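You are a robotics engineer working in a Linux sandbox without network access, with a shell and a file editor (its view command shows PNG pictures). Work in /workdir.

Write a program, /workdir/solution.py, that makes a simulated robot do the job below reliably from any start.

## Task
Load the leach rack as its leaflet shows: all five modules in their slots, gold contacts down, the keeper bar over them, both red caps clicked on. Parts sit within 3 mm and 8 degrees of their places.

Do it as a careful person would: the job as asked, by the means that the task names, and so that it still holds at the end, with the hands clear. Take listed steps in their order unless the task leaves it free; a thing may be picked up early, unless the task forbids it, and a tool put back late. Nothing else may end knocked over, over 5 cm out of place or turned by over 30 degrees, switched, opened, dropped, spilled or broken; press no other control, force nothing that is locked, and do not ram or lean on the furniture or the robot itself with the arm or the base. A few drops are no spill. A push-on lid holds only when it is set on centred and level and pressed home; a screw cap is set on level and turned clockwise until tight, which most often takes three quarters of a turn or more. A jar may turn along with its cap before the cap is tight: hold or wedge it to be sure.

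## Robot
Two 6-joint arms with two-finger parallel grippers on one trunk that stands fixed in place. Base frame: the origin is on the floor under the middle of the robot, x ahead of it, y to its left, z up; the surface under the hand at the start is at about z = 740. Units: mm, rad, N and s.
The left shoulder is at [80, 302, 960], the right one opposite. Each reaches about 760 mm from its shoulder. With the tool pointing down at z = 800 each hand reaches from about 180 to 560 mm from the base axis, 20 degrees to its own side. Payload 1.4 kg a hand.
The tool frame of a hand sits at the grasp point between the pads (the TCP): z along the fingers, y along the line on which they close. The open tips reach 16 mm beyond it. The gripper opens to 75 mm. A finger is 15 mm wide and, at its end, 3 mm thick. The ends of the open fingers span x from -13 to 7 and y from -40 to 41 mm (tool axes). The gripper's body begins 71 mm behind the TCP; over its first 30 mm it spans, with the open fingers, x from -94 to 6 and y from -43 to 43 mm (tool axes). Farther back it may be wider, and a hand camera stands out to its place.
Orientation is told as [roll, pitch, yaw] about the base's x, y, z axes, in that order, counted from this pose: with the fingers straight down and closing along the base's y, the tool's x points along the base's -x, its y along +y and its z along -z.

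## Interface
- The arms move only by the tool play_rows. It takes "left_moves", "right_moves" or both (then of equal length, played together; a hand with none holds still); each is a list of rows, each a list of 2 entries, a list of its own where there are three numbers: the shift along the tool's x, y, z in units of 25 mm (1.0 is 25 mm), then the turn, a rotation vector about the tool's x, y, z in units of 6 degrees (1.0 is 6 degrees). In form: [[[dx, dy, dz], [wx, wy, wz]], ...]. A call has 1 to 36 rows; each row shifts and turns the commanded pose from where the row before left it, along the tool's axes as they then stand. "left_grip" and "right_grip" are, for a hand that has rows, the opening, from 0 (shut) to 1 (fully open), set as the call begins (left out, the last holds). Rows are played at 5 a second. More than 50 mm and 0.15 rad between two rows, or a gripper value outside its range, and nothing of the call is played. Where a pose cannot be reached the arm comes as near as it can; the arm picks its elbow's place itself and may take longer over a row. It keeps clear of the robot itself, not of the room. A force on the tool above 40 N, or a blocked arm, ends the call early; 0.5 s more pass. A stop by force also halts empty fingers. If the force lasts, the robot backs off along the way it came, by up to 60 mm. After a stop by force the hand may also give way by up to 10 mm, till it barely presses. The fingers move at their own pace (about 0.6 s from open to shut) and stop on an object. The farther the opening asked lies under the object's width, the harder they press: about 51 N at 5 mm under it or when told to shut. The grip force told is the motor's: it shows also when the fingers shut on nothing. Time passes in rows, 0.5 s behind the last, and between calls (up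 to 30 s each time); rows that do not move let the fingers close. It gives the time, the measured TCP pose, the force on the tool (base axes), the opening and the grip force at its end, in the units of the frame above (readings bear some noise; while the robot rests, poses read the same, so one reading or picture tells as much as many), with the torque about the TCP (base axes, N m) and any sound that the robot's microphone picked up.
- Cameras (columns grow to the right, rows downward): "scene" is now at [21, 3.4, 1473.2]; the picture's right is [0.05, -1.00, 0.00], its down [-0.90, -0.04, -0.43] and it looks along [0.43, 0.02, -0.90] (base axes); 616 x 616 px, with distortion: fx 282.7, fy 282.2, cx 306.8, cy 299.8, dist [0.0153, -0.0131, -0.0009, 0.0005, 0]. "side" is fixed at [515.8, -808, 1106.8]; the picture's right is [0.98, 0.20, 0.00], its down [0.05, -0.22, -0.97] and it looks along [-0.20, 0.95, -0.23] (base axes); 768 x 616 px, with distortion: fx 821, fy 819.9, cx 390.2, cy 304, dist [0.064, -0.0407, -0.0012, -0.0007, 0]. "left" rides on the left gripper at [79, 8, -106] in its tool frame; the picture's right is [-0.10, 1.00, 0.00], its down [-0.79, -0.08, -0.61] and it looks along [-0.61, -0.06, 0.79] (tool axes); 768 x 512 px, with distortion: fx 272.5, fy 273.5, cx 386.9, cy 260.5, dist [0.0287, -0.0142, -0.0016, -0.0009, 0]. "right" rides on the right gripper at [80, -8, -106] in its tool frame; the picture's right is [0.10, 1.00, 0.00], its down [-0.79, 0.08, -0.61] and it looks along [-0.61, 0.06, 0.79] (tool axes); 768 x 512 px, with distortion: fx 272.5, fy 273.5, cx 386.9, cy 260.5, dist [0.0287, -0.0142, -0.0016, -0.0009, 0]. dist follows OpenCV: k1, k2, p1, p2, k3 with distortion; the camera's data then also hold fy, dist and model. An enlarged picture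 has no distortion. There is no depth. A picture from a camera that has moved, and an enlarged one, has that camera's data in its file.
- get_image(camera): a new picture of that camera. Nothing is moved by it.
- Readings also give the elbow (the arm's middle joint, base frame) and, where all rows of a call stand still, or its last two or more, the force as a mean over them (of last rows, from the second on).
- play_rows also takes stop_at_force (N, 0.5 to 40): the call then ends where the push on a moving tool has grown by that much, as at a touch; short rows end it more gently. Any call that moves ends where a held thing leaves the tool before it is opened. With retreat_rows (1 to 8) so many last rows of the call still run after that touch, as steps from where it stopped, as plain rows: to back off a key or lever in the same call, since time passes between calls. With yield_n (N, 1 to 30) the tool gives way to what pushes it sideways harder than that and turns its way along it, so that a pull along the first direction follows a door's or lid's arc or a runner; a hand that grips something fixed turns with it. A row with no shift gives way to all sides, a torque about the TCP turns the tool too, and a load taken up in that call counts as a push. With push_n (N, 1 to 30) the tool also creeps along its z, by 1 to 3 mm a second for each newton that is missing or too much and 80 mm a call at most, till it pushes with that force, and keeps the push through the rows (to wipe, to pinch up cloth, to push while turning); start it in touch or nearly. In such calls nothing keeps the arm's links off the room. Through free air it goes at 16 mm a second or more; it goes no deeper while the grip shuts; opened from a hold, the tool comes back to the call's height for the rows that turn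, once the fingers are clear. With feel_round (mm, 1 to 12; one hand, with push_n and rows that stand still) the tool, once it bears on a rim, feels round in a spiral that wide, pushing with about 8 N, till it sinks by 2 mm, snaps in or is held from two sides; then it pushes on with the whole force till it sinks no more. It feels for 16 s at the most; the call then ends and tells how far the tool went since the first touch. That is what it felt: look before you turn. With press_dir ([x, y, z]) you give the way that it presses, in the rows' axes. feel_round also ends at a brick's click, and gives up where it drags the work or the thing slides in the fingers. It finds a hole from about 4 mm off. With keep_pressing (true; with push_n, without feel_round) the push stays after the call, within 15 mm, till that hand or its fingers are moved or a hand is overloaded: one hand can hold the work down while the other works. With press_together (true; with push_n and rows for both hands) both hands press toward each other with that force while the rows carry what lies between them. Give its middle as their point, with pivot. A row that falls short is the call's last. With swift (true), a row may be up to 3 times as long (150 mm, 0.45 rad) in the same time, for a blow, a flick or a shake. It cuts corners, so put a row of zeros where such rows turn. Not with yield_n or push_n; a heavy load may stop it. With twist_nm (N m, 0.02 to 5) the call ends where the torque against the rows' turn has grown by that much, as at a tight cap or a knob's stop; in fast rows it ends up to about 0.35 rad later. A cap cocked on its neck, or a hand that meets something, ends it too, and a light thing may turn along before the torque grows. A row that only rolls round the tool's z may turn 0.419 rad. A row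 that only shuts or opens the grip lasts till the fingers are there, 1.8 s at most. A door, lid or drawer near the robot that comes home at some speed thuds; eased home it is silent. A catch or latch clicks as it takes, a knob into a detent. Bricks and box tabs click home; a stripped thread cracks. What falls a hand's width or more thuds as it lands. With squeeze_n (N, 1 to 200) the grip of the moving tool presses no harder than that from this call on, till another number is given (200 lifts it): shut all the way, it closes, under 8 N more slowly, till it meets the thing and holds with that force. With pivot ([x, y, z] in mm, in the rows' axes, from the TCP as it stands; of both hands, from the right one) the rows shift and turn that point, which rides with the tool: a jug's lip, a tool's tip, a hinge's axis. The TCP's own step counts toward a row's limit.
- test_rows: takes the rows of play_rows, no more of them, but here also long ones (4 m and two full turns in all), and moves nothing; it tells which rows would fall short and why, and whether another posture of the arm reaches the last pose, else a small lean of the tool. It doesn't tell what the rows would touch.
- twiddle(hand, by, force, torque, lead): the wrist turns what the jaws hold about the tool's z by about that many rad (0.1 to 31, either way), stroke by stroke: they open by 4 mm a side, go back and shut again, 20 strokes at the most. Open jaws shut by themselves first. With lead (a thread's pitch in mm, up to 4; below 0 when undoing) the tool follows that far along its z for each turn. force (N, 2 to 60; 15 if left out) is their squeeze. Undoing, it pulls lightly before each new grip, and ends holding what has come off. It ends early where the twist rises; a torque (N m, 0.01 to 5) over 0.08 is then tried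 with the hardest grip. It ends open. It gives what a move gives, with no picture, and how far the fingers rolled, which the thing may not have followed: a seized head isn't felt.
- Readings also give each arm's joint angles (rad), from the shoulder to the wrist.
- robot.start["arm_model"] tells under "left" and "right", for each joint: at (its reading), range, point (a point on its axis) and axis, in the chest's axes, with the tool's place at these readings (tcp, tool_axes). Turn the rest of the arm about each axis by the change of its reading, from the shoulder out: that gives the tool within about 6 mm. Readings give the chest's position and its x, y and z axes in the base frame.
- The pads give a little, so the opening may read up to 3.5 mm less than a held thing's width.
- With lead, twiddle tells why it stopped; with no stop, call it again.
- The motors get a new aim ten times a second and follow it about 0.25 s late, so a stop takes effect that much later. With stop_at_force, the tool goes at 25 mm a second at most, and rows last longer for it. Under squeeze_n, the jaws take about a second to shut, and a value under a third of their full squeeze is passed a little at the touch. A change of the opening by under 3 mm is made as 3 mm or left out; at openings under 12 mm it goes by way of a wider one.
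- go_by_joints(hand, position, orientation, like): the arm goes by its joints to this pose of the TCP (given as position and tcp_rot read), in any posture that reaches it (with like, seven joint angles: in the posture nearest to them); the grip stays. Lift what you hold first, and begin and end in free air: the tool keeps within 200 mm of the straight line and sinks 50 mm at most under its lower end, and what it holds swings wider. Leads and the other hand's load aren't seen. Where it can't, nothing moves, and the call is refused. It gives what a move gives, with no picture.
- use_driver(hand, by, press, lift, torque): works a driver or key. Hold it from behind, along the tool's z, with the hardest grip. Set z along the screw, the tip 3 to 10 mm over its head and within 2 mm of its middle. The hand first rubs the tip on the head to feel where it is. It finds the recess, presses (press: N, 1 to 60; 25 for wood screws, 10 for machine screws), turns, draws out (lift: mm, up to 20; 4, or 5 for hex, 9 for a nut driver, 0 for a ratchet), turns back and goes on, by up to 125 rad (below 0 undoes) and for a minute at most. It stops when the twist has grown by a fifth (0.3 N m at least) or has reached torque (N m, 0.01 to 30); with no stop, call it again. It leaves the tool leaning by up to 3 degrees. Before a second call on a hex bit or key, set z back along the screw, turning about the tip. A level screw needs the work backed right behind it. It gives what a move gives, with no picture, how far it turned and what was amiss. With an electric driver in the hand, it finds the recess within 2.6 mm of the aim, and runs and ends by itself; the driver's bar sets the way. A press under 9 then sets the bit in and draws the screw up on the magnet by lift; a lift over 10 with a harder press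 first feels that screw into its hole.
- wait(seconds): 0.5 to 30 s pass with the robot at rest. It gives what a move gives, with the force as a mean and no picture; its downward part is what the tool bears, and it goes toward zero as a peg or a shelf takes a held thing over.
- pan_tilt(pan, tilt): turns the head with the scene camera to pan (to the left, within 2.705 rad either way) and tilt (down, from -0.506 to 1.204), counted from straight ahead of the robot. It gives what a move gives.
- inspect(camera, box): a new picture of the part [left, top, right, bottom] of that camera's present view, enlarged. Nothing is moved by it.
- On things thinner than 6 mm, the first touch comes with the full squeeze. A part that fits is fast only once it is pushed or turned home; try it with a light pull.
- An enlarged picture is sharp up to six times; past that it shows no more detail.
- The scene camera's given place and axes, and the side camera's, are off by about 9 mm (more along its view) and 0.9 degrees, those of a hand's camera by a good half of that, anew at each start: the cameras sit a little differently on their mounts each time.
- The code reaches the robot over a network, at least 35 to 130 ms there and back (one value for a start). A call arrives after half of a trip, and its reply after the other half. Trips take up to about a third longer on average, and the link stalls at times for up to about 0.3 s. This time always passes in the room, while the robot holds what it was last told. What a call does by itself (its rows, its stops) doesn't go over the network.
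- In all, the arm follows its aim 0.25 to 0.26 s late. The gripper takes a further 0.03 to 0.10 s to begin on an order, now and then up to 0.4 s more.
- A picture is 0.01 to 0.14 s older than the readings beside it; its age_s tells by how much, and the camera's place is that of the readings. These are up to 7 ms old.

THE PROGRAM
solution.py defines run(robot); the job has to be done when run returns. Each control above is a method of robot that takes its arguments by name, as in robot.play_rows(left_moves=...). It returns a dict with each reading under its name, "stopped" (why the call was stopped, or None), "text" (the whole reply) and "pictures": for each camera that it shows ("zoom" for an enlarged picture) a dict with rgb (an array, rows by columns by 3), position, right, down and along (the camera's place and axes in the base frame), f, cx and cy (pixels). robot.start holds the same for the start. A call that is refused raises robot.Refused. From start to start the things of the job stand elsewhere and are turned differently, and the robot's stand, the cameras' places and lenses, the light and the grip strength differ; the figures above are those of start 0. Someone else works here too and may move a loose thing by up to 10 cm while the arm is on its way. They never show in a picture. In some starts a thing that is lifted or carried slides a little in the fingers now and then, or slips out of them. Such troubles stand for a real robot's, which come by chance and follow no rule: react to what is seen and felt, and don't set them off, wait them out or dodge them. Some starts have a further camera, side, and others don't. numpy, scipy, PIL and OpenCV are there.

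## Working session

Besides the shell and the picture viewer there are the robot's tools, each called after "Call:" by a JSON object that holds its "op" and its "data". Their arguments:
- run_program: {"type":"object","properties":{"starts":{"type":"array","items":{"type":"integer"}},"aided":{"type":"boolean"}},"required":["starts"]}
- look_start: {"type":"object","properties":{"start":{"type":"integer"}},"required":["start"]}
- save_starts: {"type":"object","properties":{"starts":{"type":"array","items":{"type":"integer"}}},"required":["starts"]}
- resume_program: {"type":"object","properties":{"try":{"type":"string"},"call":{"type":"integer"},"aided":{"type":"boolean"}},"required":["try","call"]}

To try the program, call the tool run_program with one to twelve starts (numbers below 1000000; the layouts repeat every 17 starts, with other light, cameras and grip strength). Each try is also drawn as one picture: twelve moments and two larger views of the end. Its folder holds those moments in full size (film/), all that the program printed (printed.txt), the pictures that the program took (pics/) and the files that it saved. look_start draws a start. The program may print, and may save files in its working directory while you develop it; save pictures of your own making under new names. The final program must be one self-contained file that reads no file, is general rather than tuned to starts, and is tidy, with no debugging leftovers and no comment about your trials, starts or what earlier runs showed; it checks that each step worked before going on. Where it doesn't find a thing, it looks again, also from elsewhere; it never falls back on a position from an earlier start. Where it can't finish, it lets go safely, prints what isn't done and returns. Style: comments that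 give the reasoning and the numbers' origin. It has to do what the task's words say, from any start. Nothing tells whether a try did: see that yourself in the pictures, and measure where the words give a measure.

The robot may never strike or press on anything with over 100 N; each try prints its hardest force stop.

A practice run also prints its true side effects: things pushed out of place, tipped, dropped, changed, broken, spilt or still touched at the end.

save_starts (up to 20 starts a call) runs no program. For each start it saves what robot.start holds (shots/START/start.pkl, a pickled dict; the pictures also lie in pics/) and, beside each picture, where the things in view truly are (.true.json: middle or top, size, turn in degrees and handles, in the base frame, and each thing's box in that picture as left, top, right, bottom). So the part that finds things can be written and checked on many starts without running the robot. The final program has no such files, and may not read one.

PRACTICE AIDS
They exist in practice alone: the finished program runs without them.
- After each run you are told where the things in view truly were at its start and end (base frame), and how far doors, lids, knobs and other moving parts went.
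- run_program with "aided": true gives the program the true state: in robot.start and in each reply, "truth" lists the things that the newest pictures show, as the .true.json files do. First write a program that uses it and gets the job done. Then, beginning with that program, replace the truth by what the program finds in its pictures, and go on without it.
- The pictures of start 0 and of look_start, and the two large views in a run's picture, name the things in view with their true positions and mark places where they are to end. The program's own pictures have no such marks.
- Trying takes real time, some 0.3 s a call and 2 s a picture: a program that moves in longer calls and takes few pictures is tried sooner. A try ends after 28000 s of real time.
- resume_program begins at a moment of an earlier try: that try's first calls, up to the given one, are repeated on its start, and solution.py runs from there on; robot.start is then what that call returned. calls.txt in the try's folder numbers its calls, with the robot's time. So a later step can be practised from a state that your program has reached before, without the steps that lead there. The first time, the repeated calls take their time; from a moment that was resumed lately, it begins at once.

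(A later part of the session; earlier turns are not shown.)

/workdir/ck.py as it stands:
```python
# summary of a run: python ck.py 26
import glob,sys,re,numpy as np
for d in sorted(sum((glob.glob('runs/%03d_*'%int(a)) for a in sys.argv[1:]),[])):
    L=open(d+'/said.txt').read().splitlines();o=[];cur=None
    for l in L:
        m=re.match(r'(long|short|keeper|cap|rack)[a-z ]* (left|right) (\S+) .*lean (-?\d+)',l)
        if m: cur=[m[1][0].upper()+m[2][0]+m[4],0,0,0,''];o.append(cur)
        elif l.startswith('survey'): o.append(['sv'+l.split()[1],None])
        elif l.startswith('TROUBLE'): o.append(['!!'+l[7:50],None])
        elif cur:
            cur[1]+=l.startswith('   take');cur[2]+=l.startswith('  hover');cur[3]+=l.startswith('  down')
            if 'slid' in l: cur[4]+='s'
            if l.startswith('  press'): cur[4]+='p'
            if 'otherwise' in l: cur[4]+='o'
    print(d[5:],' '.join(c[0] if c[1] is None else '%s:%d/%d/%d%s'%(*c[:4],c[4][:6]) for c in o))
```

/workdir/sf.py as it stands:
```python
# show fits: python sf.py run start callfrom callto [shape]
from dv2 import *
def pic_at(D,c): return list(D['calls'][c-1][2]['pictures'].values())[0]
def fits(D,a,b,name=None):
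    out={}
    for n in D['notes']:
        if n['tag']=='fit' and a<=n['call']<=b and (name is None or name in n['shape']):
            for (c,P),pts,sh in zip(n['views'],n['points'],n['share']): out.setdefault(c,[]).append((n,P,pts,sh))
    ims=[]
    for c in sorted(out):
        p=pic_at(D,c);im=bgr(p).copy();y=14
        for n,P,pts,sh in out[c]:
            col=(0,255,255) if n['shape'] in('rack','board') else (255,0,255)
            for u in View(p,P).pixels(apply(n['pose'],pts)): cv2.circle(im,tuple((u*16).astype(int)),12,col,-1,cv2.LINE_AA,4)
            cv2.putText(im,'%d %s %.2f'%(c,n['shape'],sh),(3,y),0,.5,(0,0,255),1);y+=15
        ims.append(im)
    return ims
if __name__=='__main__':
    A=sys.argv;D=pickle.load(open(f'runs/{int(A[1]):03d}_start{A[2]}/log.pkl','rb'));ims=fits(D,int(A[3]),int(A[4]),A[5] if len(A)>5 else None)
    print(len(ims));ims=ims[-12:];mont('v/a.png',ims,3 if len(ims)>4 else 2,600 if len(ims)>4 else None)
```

Call:
{"op": "run_program", "data": {"starts": [71,47,49,50,51,52,53,88]}}

```text
start 71: the program ran to its end; ended at 448 s after 236 calls; force stops 0; side effects: none; picture: runs/027_start71/film.png
truly, at the start (base frame, mm): scrap module middle [540.0, 155.0, 764.0], turned 0.0 degrees; laptop scrap module middle [580.0, -110.0, 763.0], turned 0.0 degrees; scrap module middle [540.0, 200.0, 764.0], turned 0.0 degrees; laptop scrap module middle [580.0, -155.0, 763.0], turned 0.0 degrees; scrap module middle [540.0, 245.0, 764.0], turned 0.0 degrees; keeper bar middle [462.0, -157.0, 762.0], turned -50.0 degrees; post cap middle [424.0, -73.0, 756.0], turned 140.0 degrees; post cap middle [669.0, -88.0, 756.0], turned -89.0 degrees; folded scrub top middle [559.0, -424.0, 769.0], turned -89.0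 degrees; folded scrub top middle [576.0, -419.0, 749.0], turned -91.0 degrees; rack kit board middle [540.0, 20.0, 749.0], turned -90.0 degrees; leach rack middle [570.0, 20.0, 776.0], turned -90.0 degrees; blue scrub top middle [570.0, 485.0, 758.0], its own corners (two of the hem, then the upper outer ends) [[487.0, 681.0, 742.0], [354.0, 330.0, 741.0], [662.0, 264.0, 741.0], [631.0, 763.0, 747.0]], the middle of its top edge [685.0, 486.0, 752.0], 38% lying open
truly, at the end (base frame, mm): scrap module middle [580.0, 20.0, 772.0], turned -91.0 degrees; laptop scrap module middle [513.0, 21.0, 772.0], turned 89.0 degrees; scrap module middle [491.0, 21.0, 772.0], turned -91.0 degrees; laptop scrap module middle [557.0, 20.0, 772.0], turned 89.0 degrees; scrap module middle [535.0, 20.0, 772.0], turned -91.0 degrees; keeper bar middle [536.0, 20.0, 802.0], turned -91.0 degrees; post cap middle [603.0, 19.0, 804.0], turned 168.0 degrees; post cap middle [467.0, 22.0, 804.0], turned -117.0 degrees; folded scrub top middle [559.0, -424.0, 769.0], turned -89.0 degrees; blue scrub top middle [570.0, 485.0, 758.0], its own corners (two of the hem, then the upper outer ends) [[487.0, 681.0, 742.0], [354.0, 330.0, 741.0], [662.0, 264.0, 741.0], [631.0, 763.0, 747.0]], the middle of its top edge [685.0, 486.0, 752.0], 38% lying open; folded scrub top middle [576.0, -419.0, 749.0], turned -91.0 degrees
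The rack is loaded: five modules, the keeper bar and both caps.

start 47: the program ran to its end; ended at 408 s after 220 calls; force stops 0; side effects: none; picture: runs/027_start47/film.png
truly, at the start (base frame, mm): scrap module middle [390.0, 105.0, 764.0], turned 0.0 degrees; laptop scrap module middle [430.0, -160.0, 763.0], turned 0.0 degrees; scrap module middle [390.0, 150.0, 764.0], turned 0.0 degrees; laptop scrap module middle [430.0, -205.0, 763.0], turned 0.0 degrees; scrap module middle [390.0, 195.0, 764.0], turned 0.0 degrees; keeper bar middle [420.0, -262.0, 762.0], turned -90.0 degrees; post cap middle [286.0, -151.0, 756.0], turned -66.0 degrees; post cap middle [237.0, -111.0, 748.0], turned 97.0 degrees; rack kit board middle [390.0, -30.0, 749.0], turned -90.0 degrees; leach rack middle [420.0, -30.0, 776.0], turned -90.0 degrees; blue scrub top middle [420.0, 435.0, 758.0], its own corners (two of the hem, then the upper outer ends) [[337.0, 631.0, 742.0], [204.0, 280.0, 741.0], [513.0, 214.0, 741.0], [481.0, 713.0, 747.0]], the middle of its top edge [535.0, 435.0, 752.0], 38% lying open; leach rack leaflet middle [661.0, -13.0, 873.0], turned -89.0 degrees
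truly, at the end (base frame, mm): scrap module middle [464.0, -31.0, 771.0], turned 90.0 degrees; laptop scrap module middle [442.0, -31.0, 771.0], turned 90.0 degrees; scrap module middle [420.0, -31.0, 771.0], turned -90.0 degrees; laptop scrap module middle [398.0, -31.0, 771.0], turned 90.0 degrees; scrap module middle [376.0, -31.0, 771.0], turned -90.0 degrees; keeper bar middle [421.0, -31.0, 801.0], turned -90.0 degrees; post cap middle [488.0, -30.0, 804.0], turned -135.0 degrees; post cap middle [352.0, -30.0, 804.0], turned 142.0 degrees; folded scrub top middle [409.0, -474.0, 769.0], turned -89.0 degrees; folded scrub top middle [426.0, -469.0, 749.0], turned -91.0 degrees; blue scrub top middle [420.0, 435.0, 758.0], its own corners (two of the hem, then the upper outer ends) [[337.0, 631.0, 742.0], [204.0, 280.0, 741.0], [512.0, 214.0, 740.0], [481.0, 713.0, 747.0]], the middle of its top edge [535.0, 435.0, 752.0], 38% lying open
TROUBLE 190 the cap is not where it was
The rack is loaded: five modules, the keeper bar and both caps.

start 49: the program ran to its end; ended at 373 s after 206 calls; force stops 0; side effects: none; picture: runs/027_start49/film.png
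truly, at the start (base frame, mm): scrap module middle [440.0, 205.0, 764.0], turned 0.0 degrees; laptop scrap module middle [480.0, -60.0, 763.0], turned 0.0 degrees; scrap module middle [440.0, 250.0, 764.0], turned 0.0 degrees; laptop scrap module middle [480.0, -105.0, 763.0], turned 0.0 degrees; scrap module middle [440.0, 295.0, 764.0], turned 0.0 degrees; keeper bar middle [470.0, -162.0, 762.0], turned -90.0 degrees; post cap middle [412.0, -41.0, 756.0], turned -77.0 degrees; post cap middle [350.0, 1.0, 756.0], turned -84.0 degrees; folded scrub top middle [459.0, -374.0, 769.0], turned -89.0 degrees; folded scrub top middle [476.0, -369.0, 749.0], turned -91.0 degrees; rack kit board middle [440.0, 70.0, 749.0], turned -90.0 degrees; leach rack middle [470.0, 70.0, 776.0], turned -90.0 degrees; blue scrub top middle [470.0, 535.0, 758.0], its own corners (two of the hem, then the upper outer ends) [[387.0, 731.0, 742.0], [254.0, 380.0, 741.0], [562.0, 314.0, 741.0], [531.0, 813.0, 747.0]], the middle of its top edge [585.0, 536.0, 752.0], 38% lying open
truly, at the end (base frame, mm): scrap module middle [514.0, 70.0, 772.0], turned -90.0 degrees; laptop scrap module middle [492.0, 71.0, 772.0], turned -90.0 degrees; scrap module middle [470.0, 70.0, 772.0], turned -90.0 degrees; laptop scrap module middle [448.0, 69.0, 772.0], turned 90.0 degrees; scrap module middle [426.0, 70.0, 772.0], turned -90.0 degrees; keeper bar middle [470.0, 70.0, 802.0], turned -90.0 degrees; post cap middle [402.0, 70.0, 804.0], turned -74.0 degrees; post cap middle [538.0, 70.0, 804.0], turned -140.0 degrees; folded scrub top middle [459.0, -374.0, 769.0], turned -89.0 degrees; blue scrub top middle [470.0, 535.0, 758.0], its own corners (two of the hem, then the upper outer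 ends) [[387.0, 731.0, 742.0], [254.0, 380.0, 741.0], [562.0, 314.0, 740.0], [531.0, 813.0, 747.0]], the middle of its top edge [585.0, 536.0, 752.0], 38% lying open; folded scrub top middle [476.0, -369.0, 749.0], turned -91.0 degrees; rack kit board middle [440.0, 70.0, 750.0], turned -90.0 degrees
The rack is loaded: five modules, the keeper bar and both caps.

start 50: the program ran to its end; ended at 359 s after 216 calls; force stops 0; side effects: none; picture: runs/027_start50/film.png
truly, at the start (base frame, mm): scrap module middle [390.0, 155.0, 764.0], turned 0.0 degrees; laptop scrap module middle [430.0, -110.0, 763.0], turned 0.0 degrees; scrap module middle [390.0, 200.0, 764.0], turned 0.0 degrees; laptop scrap module middle [430.0, -155.0, 763.0], turned 0.0 degrees; scrap module middle [390.0, 245.0, 764.0], turned 0.0 degrees; keeper bar middle [420.0, -212.0, 762.0], turned -90.0 degrees; post cap middle [292.0, 11.0, 756.0], turned -36.0 degrees; post cap middle [408.0, -79.0, 756.0], turned 70.0 degrees; rack kit board middle [390.0, 20.0, 749.0], turned -90.0 degrees; leach rack middle [420.0, 20.0, 776.0], turned -90.0 degrees; blue scrub top middle [420.0, 485.0, 758.0], its own corners (two of the hem, then the upper outer ends) [[337.0, 681.0, 742.0], [204.0, 330.0, 741.0], [513.0, 264.0, 741.0], [481.0, 763.0, 747.0]], the middle of its top edge [535.0, 485.0, 752.0], 38% lying open; leach rack leaflet middle [661.0, 15.0, 873.0], turned -90.0 degrees
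truly, at the end (base frame, mm): scrap module middle [464.0, 20.0, 772.0], turned -90.0 degrees; laptop scrap module middle [398.0, 20.0, 772.0], turned 90.0 degrees; scrap module middle [420.0, 19.0, 772.0], turned -90.0 degrees; laptop scrap module middle [442.0, 20.0, 772.0], turned 90.0 degrees; scrap module middle [376.0, 19.0, 772.0], turned -90.0 degrees; keeper bar middle [421.0, 19.0, 802.0], turned -90.0 degrees; post cap middle [488.0, 20.0, 804.0], turned 52.0 degrees; post cap middle [352.0, 20.0, 804.0], turned 74.0 degrees; folded scrub top middle [409.0, -424.0, 769.0], turned -89.0 degrees; blue scrub top middle [420.0, 485.0, 758.0], its own corners (two of the hem, then the upper outer ends) [[337.0, 681.0, 742.0], [204.0, 330.0, 741.0], [512.0, 264.0, 740.0], [481.0, 763.0, 747.0]], the middle of its top edge [535.0, 485.0, 752.0], 38% lying open; folded scrub top middle [426.0, -419.0, 749.0], turned -91.0 degrees; green scrub top middle [667.0, 504.0, 757.0], its own corners (two of the hem, then the upper outer ends) [[889.0, 312.0, 742.0], [825.0, 688.0, 742.0], [562.0, 777.0, 747.0], [575.0, 300.0, 744.0]], the middle of its top edge [552.0, 514.0, 742.0], 37% lying open
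The rack is loaded: five modules, the keeper bar and both caps.

start 51: the program ran to its end; ended at 355 s after 210 calls; force stops 0; side effects: none; picture: runs/027_start51/film.png
truly, at the start (base frame, mm): scrap module middle [390.0, 205.0, 764.0], turned 0.0 degrees; laptop scrap module middle [430.0, -60.0, 763.0], turned 0.0 degrees; scrap module middle [390.0, 250.0, 764.0], turned 0.0 degrees; laptop scrap module middle [430.0, -105.0, 763.0], turned 0.0 degrees; scrap module middle [390.0, 295.0, 764.0], turned 0.0 degrees; keeper bar middle [275.0, -80.0, 762.0], turned -7.0 degrees; post cap middle [358.0, -68.0, 756.0], turned 126.0 degrees; post cap middle [308.0, 134.0, 757.0], turned 171.0 degrees; folded scrub top middle [409.0, -374.0, 769.0], turned -89.0 degrees; folded scrub top middle [426.0, -369.0, 749.0], turned -91.0 degrees; rack kit board middle [390.0, 70.0, 749.0], turned -90.0 degrees; leach rack middle [420.0, 70.0, 776.0], turned -90.0 degrees; blue scrub top middle [420.0, 535.0, 758.0], its own corners (two of the hem, then the upper outer ends) [[337.0, 731.0, 742.0], [204.0, 380.0, 741.0], [512.0, 314.0, 741.0], [481.0, 813.0, 747.0]], the middle of its top edge [535.0, 536.0, 752.0], 38% lying open; leach rack leaflet middle [676.0, 71.0, 873.0], turned -80.0 degrees
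truly, at the end (base frame, mm): scrap module middle [464.0, 70.0, 771.0], turned -90.0 degrees; laptop scrap module middle [442.0, 70.0, 771.0], turned -90.0 degrees; scrap module middle [420.0, 70.0, 771.0], turned -90.0 degrees; laptop scrap module middle [398.0, 70.0, 771.0], turned 90.0 degrees; scrap module middle [376.0, 71.0, 771.0], turned -90.0 degrees; keeper bar middle [420.0, 70.0, 801.0], turned 90.0 degrees; post cap middle [488.0, 70.0, 804.0], turned 154.0 degrees; post cap middle [352.0, 70.0, 804.0], turned 105.0 degrees; folded scrub top middle [409.0, -374.0, 769.0], turned -89.0 degrees; blue scrub top middle [420.0, 535.0, 758.0], its own corners (two of the hem, then the upper outer ends) [[337.0, 731.0, 742.0], [204.0, 380.0, 741.0], [512.0, 314.0, 740.0], [481.0, 813.0, 747.0]], the middle of its top edge [535.0, 536.0, 752.0], 38% lying open; folded scrub top middle [426.0, -369.0, 749.0], turned -91.0 degrees; rack kit board middle [390.0, 70.0, 749.0], turned -90.0 degrees; leach rack middle [420.0, 70.0, 776.0], turned -90.0 degrees
The rack is loaded: five modules, the keeper bar and both caps.

start 52: the program ran to its end; ended at 697 s after 292 calls; force stops 0; side effects: none; picture: runs/027_start52/film.png
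truly, at the start (base frame, mm): scrap module middle [490.0, 55.0, 764.0], turned 0.0 degrees; laptop scrap module middle [530.0, -210.0, 763.0], turned 0.0 degrees; scrap module middle [490.0, 100.0, 764.0], turned 0.0 degrees; laptop scrap module middle [530.0, -255.0, 763.0], turned 0.0 degrees; scrap module middle [490.0, 145.0, 764.0], turned 0.0 degrees; keeper bar middle [344.0, -215.0, 760.0], turned 23.0 degrees; post cap middle [643.0, -286.0, 748.0], turned -87.0 degrees; post cap middle [445.0, -289.0, 756.0], turned -164.0 degrees; folded scrub top middle [509.0, -524.0, 769.0], turned -89.0 degrees; rack kit board middle [490.0, -80.0, 749.0], turned -90.0 degrees; folded scrub top middle [526.0, -519.0, 749.0], turned -91.0 degrees; blue scrub top middle [520.0, 385.0, 758.0], its own corners (two of the hem, then the upper outer ends) [[437.0, 581.0, 742.0], [304.0, 230.0, 741.0], [613.0, 164.0, 741.0], [581.0, 663.0, 747.0]], the middle of its top edge [635.0, 386.0, 752.0], 38% lying open; leach rack middle [520.0, -80.0, 776.0], turned -90.0 degrees
truly, at the end (base frame, mm): scrap module middle [565.0, -80.0, 772.0], turned 90.0 degrees; laptop scrap module middle [499.0, -80.0, 772.0], turned 90.0 degrees; scrap module middle [521.0, -81.0, 772.0], turned 90.0 degrees; laptop scrap module middle [543.0, -80.0, 772.0], turned 90.0 degrees; scrap module middle [477.0, -81.0, 772.0], turned -90.0 degrees; keeper bar middle [521.0, -80.0, 802.0], turned -90.0 degrees; post cap middle [453.0, -80.0, 804.0], turned -85.0 degrees; post cap middle [589.0, -80.0, 804.0], turned 121.0 degrees; folded scrub top middle [509.0, -524.0, 769.0], turned -89.0 degrees; folded scrub top middle [526.0, -519.0, 749.0], turned -91.0 degrees; blue scrub top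 middle [520.0, 385.0, 758.0], its own corners (two of the hem, then the upper outer ends) [[437.0, 581.0, 742.0], [304.0, 230.0, 741.0], [612.0, 164.0, 740.0], [581.0, 663.0, 747.0]], the middle of its top edge [635.0, 386.0, 752.0], 38% lying open
The rack is loaded: five modules, the keeper bar and both caps.

start 53: the program ran to its end; ended at 376 s after 207 calls; force stops 0; side effects: none; picture: runs/027_start53/film.png
truly, at the start (base frame, mm): scrap module middle [440.0, 105.0, 764.0], turned 0.0 degrees; laptop scrap module middle [480.0, -160.0, 763.0], turned 0.0 degrees; scrap module middle [440.0, 150.0, 764.0], turned 0.0 degrees; laptop scrap module middle [480.0, -205.0, 763.0], turned 0.0 degrees; scrap module middle [440.0, 195.0, 764.0], turned 0.0 degrees; keeper bar middle [470.0, -262.0, 762.0], turned -90.0 degrees; post cap middle [355.0, 33.0, 757.0], turned 178.0 degrees; post cap middle [321.0, -119.0, 756.0], turned 122.0 degrees; rack kit board middle [440.0, -30.0, 749.0], turned -90.0 degrees; leach rack middle [470.0, -30.0, 776.0], turned -90.0 degrees; blue scrub top middle [470.0, 435.0, 758.0], its own corners (two of the hem, then the upper outer ends) [[387.0, 631.0, 742.0], [254.0, 280.0, 741.0], [563.0, 214.0, 741.0], [531.0, 713.0, 747.0]], the middle of its top edge [585.0, 436.0, 752.0], 38% lying open
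truly, at the end (base frame, mm): scrap module middle [514.0, -30.0, 771.0], turned 90.0 degrees; laptop scrap module middle [492.0, -31.0, 771.0], turned 90.0 degrees; scrap module middle [471.0, -30.0, 771.0], turned -90.0 degrees; laptop scrap module middle [448.0, -31.0, 771.0], turned 90.0 degrees; scrap module middle [426.0, -31.0, 771.0], turned -90.0 degrees; keeper bar middle [470.0, -30.0, 801.0], turned -90.0 degrees; post cap middle [538.0, -30.0, 804.0], turned -152.0 degrees; post cap middle [402.0, -30.0, 804.0], turned 41.0 degrees; folded scrub top middle [459.0, -474.0, 769.0], turned -89.0 degrees; folded scrub top middle [476.0, -469.0, 749.0], turned -91.0 degrees; blue scrub top middle [470.0, 435.0, 758.0], its own corners (two of the hem, then the upper outer ends) [[387.0, 631.0, 742.0], [254.0, 280.0, 741.0], [561.0, 214.0, 740.0], [531.0, 713.0, 747.0]], the middle of its top edge [585.0, 436.0, 752.0], 38% lying open
The rack is loaded: five modules, the keeper bar and both caps.

start 88: the program ran to its end; ended at 629 s after 351 calls; force stops 0; side effects: none; picture: runs/027_start88/film.png
truly, at the start (base frame, mm): scrap module middle [540.0, 155.0, 764.0], turned 0.0 degrees; laptop scrap module middle [580.0, -110.0, 763.0], turned 0.0 degrees; scrap module middle [540.0, 200.0, 764.0], turned 0.0 degrees; laptop scrap module middle [580.0, -155.0, 763.0], turned 0.0 degrees; scrap module middle [540.0, 245.0, 764.0], turned 0.0 degrees; keeper bar middle [462.0, -157.0, 762.0], turned -50.0 degrees; post cap middle [424.0, -73.0, 756.0], turned 140.0 degrees; post cap middle [669.0, -88.0, 756.0], turned -89.0 degrees; folded scrub top middle [559.0, -424.0, 769.0], turned -89.0 degrees; folded scrub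 top middle [576.0, -419.0, 749.0], turned -91.0 degrees; rack kit board middle [540.0, 20.0, 749.0], turned -90.0 degrees; leach rack middle [570.0, 20.0, 776.0], turned -90.0 degrees; blue scrub top middle [570.0, 485.0, 758.0], its own corners (two of the hem, then the upper outer ends) [[487.0, 681.0, 742.0], [354.0, 330.0, 741.0], [662.0, 264.0, 741.0], [631.0, 763.0, 747.0]], the middle of its top edge [685.0, 486.0, 752.0], 38% lying open
truly, at the end (base frame, mm): scrap module middle [579.0, 20.0, 772.0], turned -91.0 degrees; laptop scrap module middle [513.0, 22.0, 772.0], turned 89.0 degrees; scrap module middle [491.0, 22.0, 772.0], turned -91.0 degrees; laptop scrap module middle [557.0, 21.0, 772.0], turned 89.0 degrees; scrap module middle [535.0, 21.0, 772.0], turned -91.0 degrees; keeper bar middle [535.0, 21.0, 802.0], turned -91.0 degrees; post cap middle [603.0, 20.0, 804.0], turned -138.0 degrees; post cap middle [467.0, 23.0, 804.0], turned -115.0 degrees; folded scrub top middle [559.0, -424.0, 769.0], turned -89.0 degrees; blue scrub top middle [570.0, 485.0, 758.0], its own corners (two of the hem, then the upper outer ends) [[487.0, 681.0, 742.0], [354.0, 330.0, 741.0], [662.0, 264.0, 740.0], [631.0, 763.0, 747.0]], the middle of its top edge [685.0, 486.0, 752.0], 38% lying open; folded scrub top middle [576.0, -419.0, 749.0], turned -91.0 degrees
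TROUBLE 242 the rack is not where it was
The rack is loaded: five modules, the keeper bar and both caps.
```

```bash
cd /workdir && python ck.py 27; ls runs/027_start71/film
```

```text
027_start47 sv2 Lr22:2/2/1 Ll22:2/2/1 Ll12:2/2/1 Sr12:2/4/1 Sr12:2/2/1 Kr12:2/3/1 Cr22:2/4/1p Cl12:1/0/0 !! 190 the cap is not where it was sv2 Cl22:4/2/1p
027_start49 sv2 Ll22:2/3/1 Ll12:2/2/1 Ll12:2/4/1 Sl32:2/2/1ss Sr32:2/2/1s Kr32:3/3/1 Cl22:2/2/1sp Cl12:2/2/1pp
027_start50 sv2 Ll12:2/3/2 Ll12:2/4/1 Ll12:2/3/1 Sr12:2/2/1 Sr12:4/2/1 Kr12:2/3/1 Cl22:2/2/1p Cr12:2/2/1p
027_start51 sv2 Ll12:2/2/1 Ll12:2/2/1 Ll12:2/3/1 Sl22:3/3/1s Sr22:2/2/1 Kl12:2/3/1ss Cl22:3/3/1p Cl12:2/3/1p
027_start52 sv2 Lr32:2/2/1 Lr32:2/2/1s Ll32:4/2/1 Sr22:4/3/1 Sr22:3/2/1 Kr22:2/3/1 Cr32:2/4/2p Cr32:0/0/0o Cr32:3/0/0 sv2 Cr12:0/0/0o Cr-22:0/0/0o Cr12:3/0/0 sv2 Cr12:0/0/0o Cr-22:0/0/0o Cr-22:2/0/0 sv2 Cr12:2/2/1p
027_start53 sv2 Lr32:2/4/1 Ll22:2/2/1 Ll22:3/3/1 Sr22:2/2/1 Sr12:2/2/1 Kr12:2/2/1 Cr22:2/3/1p Cr12:2/2/1p
027_start71 sv2 Rl22:2/0/0 Ll42:2/4/1 Ll22:2/4/1 Ll22:2/4/1 Sr42:2/2/1 Sr32:2/2/1 Rl22:2/0/0 Kr32:2/3/1 Cl42:2/2/1p Cr42:2/2/1p
027_start88 sv2 Rl22:2/0/0 Ll42:3/6/1 Ll22:2/2/1 Ll22:2/2/1 Sr42:2/2/1 Sr32:2/3/1 Rl22:2/0/0 Kr32:3/2/1 Cl42:2/9/0s !! in lower 206 the rack is not where it was !! in lower 220 the rack is not where it was !! in lower 237 the rack is not where it was !! 242 the rack is not where it was sv2 Cl42:2/8/1p !! in lower 261 the rack is not where it was !! in lower 275 the rack is not where it was Cr42:2/10/5p
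00_0s.png
01_20s.png
02_42s.png
03_68s.png
04_111s.png
05_141s.png
06_184s.png
07_220s.png
08_262s.png
09_312s.png
10_387s.png
11_448s.png
```

View /workdir/runs/027_start71/film.png

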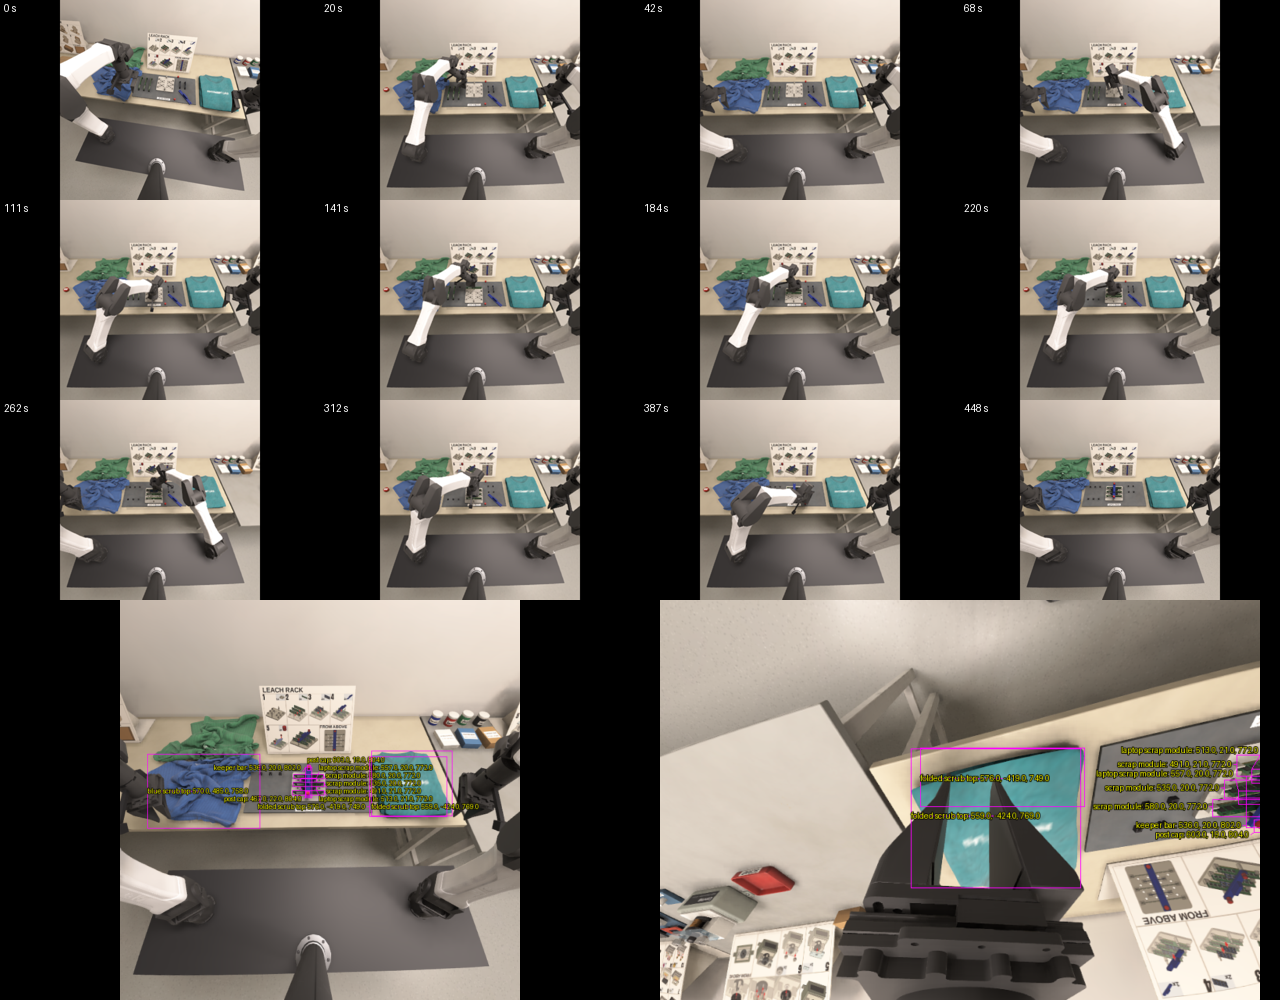

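```bash
cd /workdir && awk '/^cap /{p=1} p' runs/027_start88/said.txt | cut -c1-150 | head -95; python sf.py 27 88 199 206 rack
```

```text
cap left 3.25 [427. -70. 748.] lean 42 [-4.6  0.  21.2] 36 yaws -30 0 12
     attitude [ 1.    0.01  0.    0.76  0.13  0.   -0.81]
   take 194 60 [-0.8 3.6 59.8 -0.0 -0.3 0.3] [1. 1.] [1.2 -2.1 0.4 -0.1 -0.0 -0.1]
   take 196 0 [0.6 1.3 0.7 -0.1 -0.3 0.0] [0.98 0.98 0.97] [0.6 -2.2 0.9 0.1 -0.0 0.1]
   measure 200 [0.96 1.  ] [-0.2 0.1 0.3 0.0 -0.1 0.3] [0.69 0.58] [-0.1 0.0 0.3 0.0 0.0 0.0]
  hover [ 0.1 -0.8  1.4  0.1 -0.8  1.4]
   measure 203 [1. 1.] [-0.6 -0.2 0.3 0.0 -0.0 0.2] [0.58 0.17] [0.0 -0.1 0.7 0.0 0.0 0.0]
  hover [-0.1 -0.2  2.3 -0.1 -0.2  2.3]
TROUBLE in lower 206 the rack is not where it was
  check 208 cap 0.0 [0.]
     slid 1
   measure 211 [1. 1.] [-0.1 0.0 0.2 0.0 -0.1 0.2] [0.67 0.58] [-0.3 0.0 0.6 0.0 -0.0 -0.0]
  hover [-0.9 -0.1  2.1 -0.9 -0.1  2.1]
   measure 214 [1. 1.] [0.1 0.1 0.0 0.0 -0.0 0.2] [0.62 0.17] [-0.0 -0.1 0.7 0.0 -0.3 -0.0]
  hover [-1.3  0.   0.7 -1.3  0.   0.7]
   measure 217 [1. 1.] [-0.5 0.1 0.2 -0.0 -0.0 0.1] [0.6  0.25] [-0.1 -0.0 0.6 0.0 -0.0 0.0]
  hover [ 0.9 -0.3  2.1  0.9 -0.3  2.1]
TROUBLE in lower 220 the rack is not where it was
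  check 222 cap 0.0 [0.]
   measure 225 [0.96 1.  ] [-0.2 -0.0 -0.1 0.1 -0.0 0.3] [0.66 0.58] [-0.2 0.1 0.6 0.0 0.1 -0.0]
  hover [-0.1 -0.6  1.5 -0.1 -0.6  1.5]
   measure 228 [1. 1.] [-0.5 -1.0 0.9 0.0 -0.1 0.2] [0.68 0.08] [0.0 -0.0 0.6 0.0 -0.3 -0.0]
  hover [1.  1.4 0.4 1.  1.4 0.4]
   measure 231 [0.92 1.  ] [-0.2 -0.2 0.3 0.0 -0.1 0.2] [0.67 0.25] [-0.2 0.0 -0.4 0.0 0.0 -0.0]
  hover [-1.6 -0.4 -3.6 -1.6 -0.4 -3.6]
   measure 234 [1. 1.] [-0.2 -0.0 0.3 -0.0 -0.0 0.1] [0.63 0.08] [-0.1 0.0 0.5 0.0 0.1 -0.0]
  hover [0.3 0.1 1.6 0.3 0.1 1.6]
TROUBLE in lower 237 the rack is not where it was
TROUBLE 242 the rack is not where it was
  check 244 cap 0.0 [0.]
survey 2 [('cap', array([428., -69., 748.])), ('cap', array([672., -85., 748.]))]
cap left 3.26 [428. -69. 748.] lean 42 [-4.6  0.  21.2] 36 yaws -89 0 12
     attitude [ 0.97  0.01  0.    0.84  0.07  0.   -0.8 ]
   take 249 60 [-1.8 -0.3 60.3 0.0 0.2 -0.1] [0.97 0.98] [1.5 0.4 0.5 -0.2 0.0 -0.1]
   take 251 0 [-0.3 -1.8 -0.4 0.0 -0.2 -0.3] [0.94 0.97 0.67] [1.0 0.4 0.8 -0.1 -0.0 0.2]
   measure 255 [0.92 1.  ] [-0.1 0.2 0.2 -0.1 -0.1 0.2] [0.56 0.33] [0.2 0.1 1.3 -0.0 0.1 -0.0]
  hover [ 0.2 -2.9  1.9  0.2 -2.9  1.9]
   measure 258 [1. 1.] [-0.2 0.0 0.3 -0.1 -0.0 0.1] [0.58 0.08] [0.2 0.0 1.3 0.0 -0.1 0.0]
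  hover [0.8 0.8 0.5 0.8 0.8 0.5]
TROUBLE in lower 261 the rack is not where it was
  check 263 cap 0.0 [0.]
   measure 266 [0.96 1.  ] [-0.4 -0.2 0.1 0.1 -0.0 0.2] [0.6  0.42] [0.2 0.0 1.4 -0.0 -0.2 -0.0]
  hover [-1.  -1.   0.2 -1.  -1.   0.2]
   measure 269 [0.92 0.99] [-0.1 -0.2 0.1 0.0 -0.0 0.1] [0.61 0.17] [0.0 -0.0 0.6 0.0 0.0 -0.0]
  hover [-1.7  0.2 -2.3 -1.7  0.2 -2.3]
   measure 272 [1.   0.99] [-0.2 -0.3 0.3 0.1 -0.0 0.2] [0.6  0.08] [0.0 -0.0 1.5 0.0 -0.3 0.0]
  hover [ 0.9 -0.1 -0.7  0.9 -0.1 -0.7]
TROUBLE in lower 275 the rack is not where it was
  check 277 cap 0.0 [0.]
   measure 280 [0.92 1.  ] [-0.2 0.2 0.2 -0.0 -0.0 0.2] [0.56 0.25] [0.2 0.1 1.3 -0.0 0.1 -0.0]
  hover [ 0.7 -1.4  1.1  0.7 -1.4  1.1]
   measure 283 [0.92 1.  ] [-0.2 0.2 0.1 -0.0 -0.1 0.1] [0.64 0.17] [0.1 0.0 1.5 0.0 -0.4 -0.0]
  hover [ 0.5  1.  -0.3  0.5  1.  -0.3]
   measure 286 [0.92 1.  ] [-0.4 0.0 0.1 -0.1 0.0 0.1] [0.58 0.17] [0.2 -0.0 1.2 -0.0 -0.2 0.0]
  hover [-0.5 -0.1 -1.1 -0.5 -0.1 -1.1]
   measure 289 [0.5  0.99] [-0.4 0.2 -0.1 0.0 0.0 0.2] [0.89 0.  ] [-0.1 -0.0 -1.3 0.0 0.2 -0.0]
  down [-0.5 -0.2 -1.1 -0.0 0.4 -0.3] [-4.9, 2.9, 3.5]
  [290 heard: snap]
  press 7 [-1.5, 0.7, 9.5] 1
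  check 295 cap 0.2 [0.98]
cap right 3.81 [672. -85. 748.] lean 42 [-4.6  0.  21.2] 36 yaws 26 0 12
     attitude [ 0.98  0.01  0.    0.85  0.07  0.   -0.81]
   take 297 60 [2.3 -1.5 63.2 -0.3 -0.5 -0.8] [1. 1.] [-0.1 1.2 -0.4 0.1 0.0 0.8]
   take 299 0 [1.2 0.4 0.9 -0.1 -0.1 -0.2] [0.61 1.   0.62] [-0.3 1.2 -0.2 0.2 0.0 1.0]
   measure 303 [1.   0.56] [-0.3 0.1 0.8 0.0 0.1 -0.1] [0.77 0.  ] [-0.0 0.0 -0.1 -0.0 0.7 -0.0]
  hover [-0.8  0.5 -0.8 -0.8  0.5 -0.8]
   measure 306 [1.   0.53] [-0.1 0.4 0.8 0.1 0.1 -0.1] [0.74 0.  ] [-0.0 0.1 0.3 0.0 0.4 0.0]
  hover [-0.4 -1.3  0.7 -0.4 -1.3  0.7]
   measure 309 [1.   0.52] [-0.3 0.2 0.5 0.1 0.1 -0.2] [0.7 0. ] [-0.0 0.1 0.3 0.0 0.7 0.0]
  hover [-1.4  0.9 -0.6 -1.4  0.9 -0.6]
   measure 312 [1.   0.52] [-0.6 0.3 0.6 0.1 0.1 -0.2] [0.64 0.  ] [-0.0 0.0 0.3 0.0 0.1 0.0]
  hover [ 0.  -0.4 -2.6  0.  -0.4 -2.6]
   measure 315 [1.   0.49] [-0.6 0.3 0.1 0.1 0.0 -0.1] [0.55 0.  ] [-0.0 0.1 0.4 -0.0 0.3 -0.0]
  down [5.1 4.3 9.7 1.2 -1.4 -0.0] [-2.0, 0.4, 5.1]
   measure 318 [1.   0.52] [-0.2 -0.1 0.6 0.0 0.1 -0.2] [0.7 0. ] [-0.0 0.1 0.3 0.0 0.2 0.0]
  hover [-1.5 -0.3 -0.5 -1.5 -0.3 -0.5]
   measure 321 [1.   0.54] [-0.4 0.1 0.6 0.1 0.1 -0.2] [0.7 0. ] [-0.0 0.1 0.3 -0.0 0.3 0.0]
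  hover [0.6 1.  1.2 0.6 1.  1.2]
   measure 324 [1.   0.51] [-0.4 0.1 0.1 0.1 0.0 -0.2] [0.6 0. ] [-0.0 0.1 0.3 -0.0 0.6 0.0]
  down [4.0 2.2 9.5 0.6 -0.5 0.2] [-1.6, -0.4, 4.5]
   measure 327 [1.   0.52] [-0.4 0.1 0.5 0.1 0.1 -0.2] [0.7 0. ] [0.0 0.0 0.3 0.0 0.2 0.0]
  hover [-0.8 -1.3 -0.9 -0.8 -1.3 -0.9]
   measure 330 [1.   0.55] [-0.3 0.0 0.8 0.1 0.1 -0.1] [0.74 0.  ] [-0.0 0.1 0.3 0.0 0.4 0.0]
  hover [ 0.3  0.5 -0.6  0.3  0.5 -0.6]
   measure 333 [1.   0.51] [-0.8 0.4 -0.1 0.1 -0.0 -0.1] [0.56 0.  ] [-0.0 0.1 0.3 -0.0 0.7 -0.0]
  down [5.0 4.7 9.4 1.0 -0.4 -0.2] [-1.0, 0.3, 5.1]
   measure 336 [1.   0.51] [-0.4 0.4 0.6 0.1 0.1 -0.1] [0.68 0.  ] [-0.0 0.1 0.3 0.0 0.4 0.0]
  hover [-0.3  0.5 -1.7 -0.3  0.5 -1.7]
   measure 339 [1.   0.49] [-0.4 0.4 -0.1 0.0 0.0 -0.2] [0.7 0. ] [-0.0 0.0 0.4 0.0 -0.4 0.0]
  down [-0.1 0.5 7.9 0.0 -1.1 0.5] [-3.7, -2.6, 6.1]
   measure 342 [1.   0.54] [-0.2 0.4 0.7 0.1 0.1 -0.1] [0.66 0.  ] [-0.0 0.1 0.3 0.0 0.8 0.0]
  hover [-0.3  0.8 -1.6 -0.3  0.8 -1.6]
   measure 345 [1.  0.5] [-0.4 0.4 0.3 0.1 0.0 -0.2] [0.83 0.  ] [-0.0 0.0 0.4 -0.0 -1.3 -0.0]
  down [-1.2 -0.1 1.9 -0.3 -0.5 0.2] [-1.9, 0.1, 4.7]
  [346 heard: snap]
6
```

View /workdir/v/a.png

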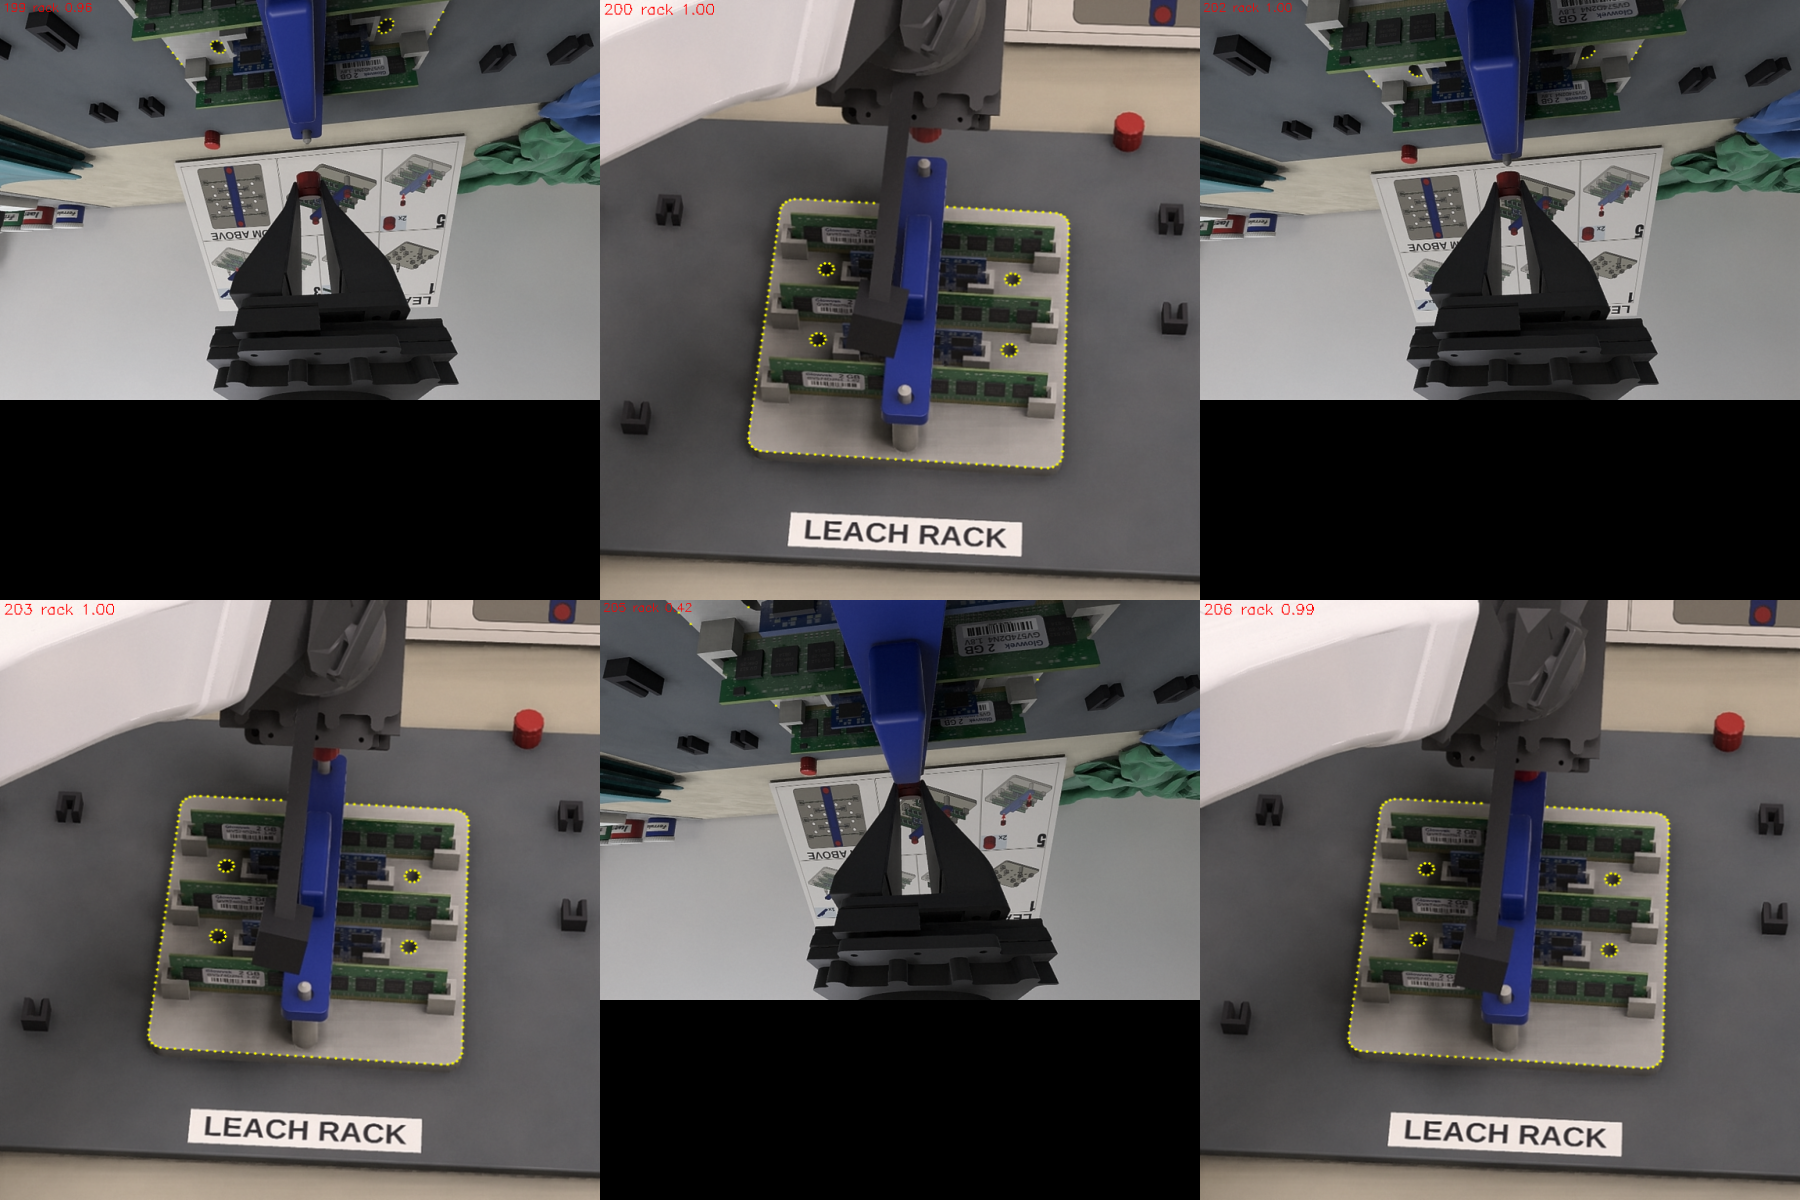

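```bash
cd /workdir && awk '/^cap /{n++} n>=2' runs/027_start52/said.txt | cut -c1-170 | head -60
```

```text
cap right 2.08 [ 637. -292.  741.] lean 32 [-4.4  0.  21.9] 36 yaws -2 90 12
     attitude [ 0.94  0.07  0.    0.95  0.03  1.   -0.7 ]
   lies otherwise 1 False [ 637. -294.  741.] 0
  check 201 cap 0.0 [0.]
cap right 6.38 [ 637. -294.  741.] lean 32 [-4.4  0.  20.4] 36 yaws 0 -45 1
     attitude [ 0.92  0.07  0.    0.89  0.03  1.   -0.7 ]
   take 203 60 [0.9 0.3 61.8 0.2 -0.1 -0.6] [0.89 0.88] [-0.1 -0.2 0.1 -0.0 -0.0 0.5]
   take 205 0 [-1.0 1.3 2.0 -0.0 -0.2 0.1] [0.61 0.94 0.47] [1.2 -0.0 -1.3 0.0 -0.0 0.3]
   take 207 0 [1.0 0.3 0.1 0.0 -0.2 1.2] [0.58 0.95 0.48] [0.9 -0.0 -1.0 0.0 -0.0 -0.9]
  check 215 cap 0.0 [0.]
survey 2 [('cap', array([ 398., -113.,  749.]))]
cap right 1.15 [ 398. -113.  749.] lean 12 [-3.7  0.  21.6] 36 yaws 75 30 12
     attitude [ 0.35  0.08  0.    1.    0.04  0.   -0.3 ]
   lies otherwise 1 False [ 397. -113.  749.] 137
  check 222 cap 0.0 [0.]
cap right 2.53 [ 397. -113.  749.] lean -22 [ 4.1 -0.  20.5] 36 yaws 137 -45 1
     attitude [0.8  0.09 0.   0.98 0.08 1.   0.62]
   lies otherwise 1 False [ 398. -113.  749.] -45
  check 226 cap 0.0 [0.]
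cap right 5.43 [ 398. -113.  749.] lean 12 [-3.7  0.  20.1] 36 yaws -45 -45 1
     attitude [ 0.68  0.1   0.    1.    0.07  1.   -0.52]
   take 228 60 [0.4 -0.5 60.9 0.0 0.2 -0.4] [0.98 0.98] [-0.1 -0.2 0.0 0.0 0.0 0.3]
   take 230 0 [-0.0 -1.0 2.0 -0.0 -0.2 -1.2] [0.83 1.   0.62] [0.8 -0.0 -1.7 0.0 0.0 1.5]
   take 232 0 [-0.5 -0.3 0.3 -0.1 -0.1 1.6] [0.89 0.98 0.89] [0.5 -0.1 -1.2 0.0 0.0 0.1]
  check 240 cap 0.0 [0.]
survey 2 [('cap', array([ 395., -113.,  749.]))]
cap right 1.16 [ 395. -113.  749.] lean 12 [-3.7  0.  21.6] 36 yaws 76 30 12
     attitude [ 0.35  0.12  0.    1.    0.04  0.   -0.33]
   lies otherwise 1 False [ 395. -113.  749.] 135
  check 247 cap 0.0 [0.]
cap right 2.53 [ 395. -113.  749.] lean -22 [ 4.1 -0.  20.5] 36 yaws 135 -45 1
     attitude [0.86 0.09 0.   1.   0.1  1.   0.62]
   lies otherwise 1 False [ 395. -112.  749.] -45
  check 251 cap 0.0 [0.]
cap right 3.74 [ 395. -112.  749.] lean -22 [ 4.1 -0.  20.5] 36 yaws -45 -45 1
     attitude [0.88 0.08 0.   1.   0.03 0.   0.62]
   take 254 60 [-0.6 2.0 59.4 -0.0 0.2 -1.7] [0.98 1.  ] [0.7 -1.5 -0.1 -0.0 -0.0 1.8]
   take 256 0 [0.5 -0.7 -1.3 -0.3 0.2 0.1] [0.83 1.   0.81] [1.0 -1.5 0.2 -0.0 0.0 1.6]
  check 269 cap 0.0 [0.]
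survey 2 [('cap', array([ 397., -111.,  749.]))]
cap right 1.15 [ 397. -111.  749.] lean 12 [-3.7  0.  21.6] 36 yaws 58 30 12
     attitude [ 1.    0.02  0.    0.73  0.06  0.   -0.52]
   take 274 60 [-1.5 0.3 59.7 0.2 0.7 -0.2] [1. 1.] [-0.6 1.2 0.0 0.1 0.0 0.2]
   take 276 0 [-1.2 0.7 -1.0 0.6 0.1 -1.8] [0.94 0.98 0.98] [-0.7 1.2 0.3 -0.2 0.0 1.8]
   measure 280 [1. 1.] [-1.0 0.2 0.8 0.1 0.1 0.1] [0.97 0.95] [0.3 0.1 0.3 -0.0 -0.4 0.0]
  hover [ 0.5  1.9 -0.3  0.5  1.9 -0.3]
   measure 283 [1. 1.] [-1.2 0.4 0.9 0.1 0.0 0.2] [1.   0.94] [0.1 0.1 -0.1 -0.0 0.1 0.0]
  hover [-0.7 -0.2 -0.4 -0.7 -0.2 -0.4]
   measure 286 [1. 1.] [-1.0 0.2 0.5 0.1 0.1 0.2] [1.   0.89] [-0.0 0.2 -0.3 -0.0 -0.1 0.0]
  down [0.3 -0.3 0.4 0.2 0.0 -0.0] [0.9, 2.2, 4.8]
  [287 heard: snap]
  press 7 [1.3, 0.1, 10.4] 2
  check 292 cap 0.7 [0.94]
The rack is loaded: five modules, the keeper bar and both caps.
```

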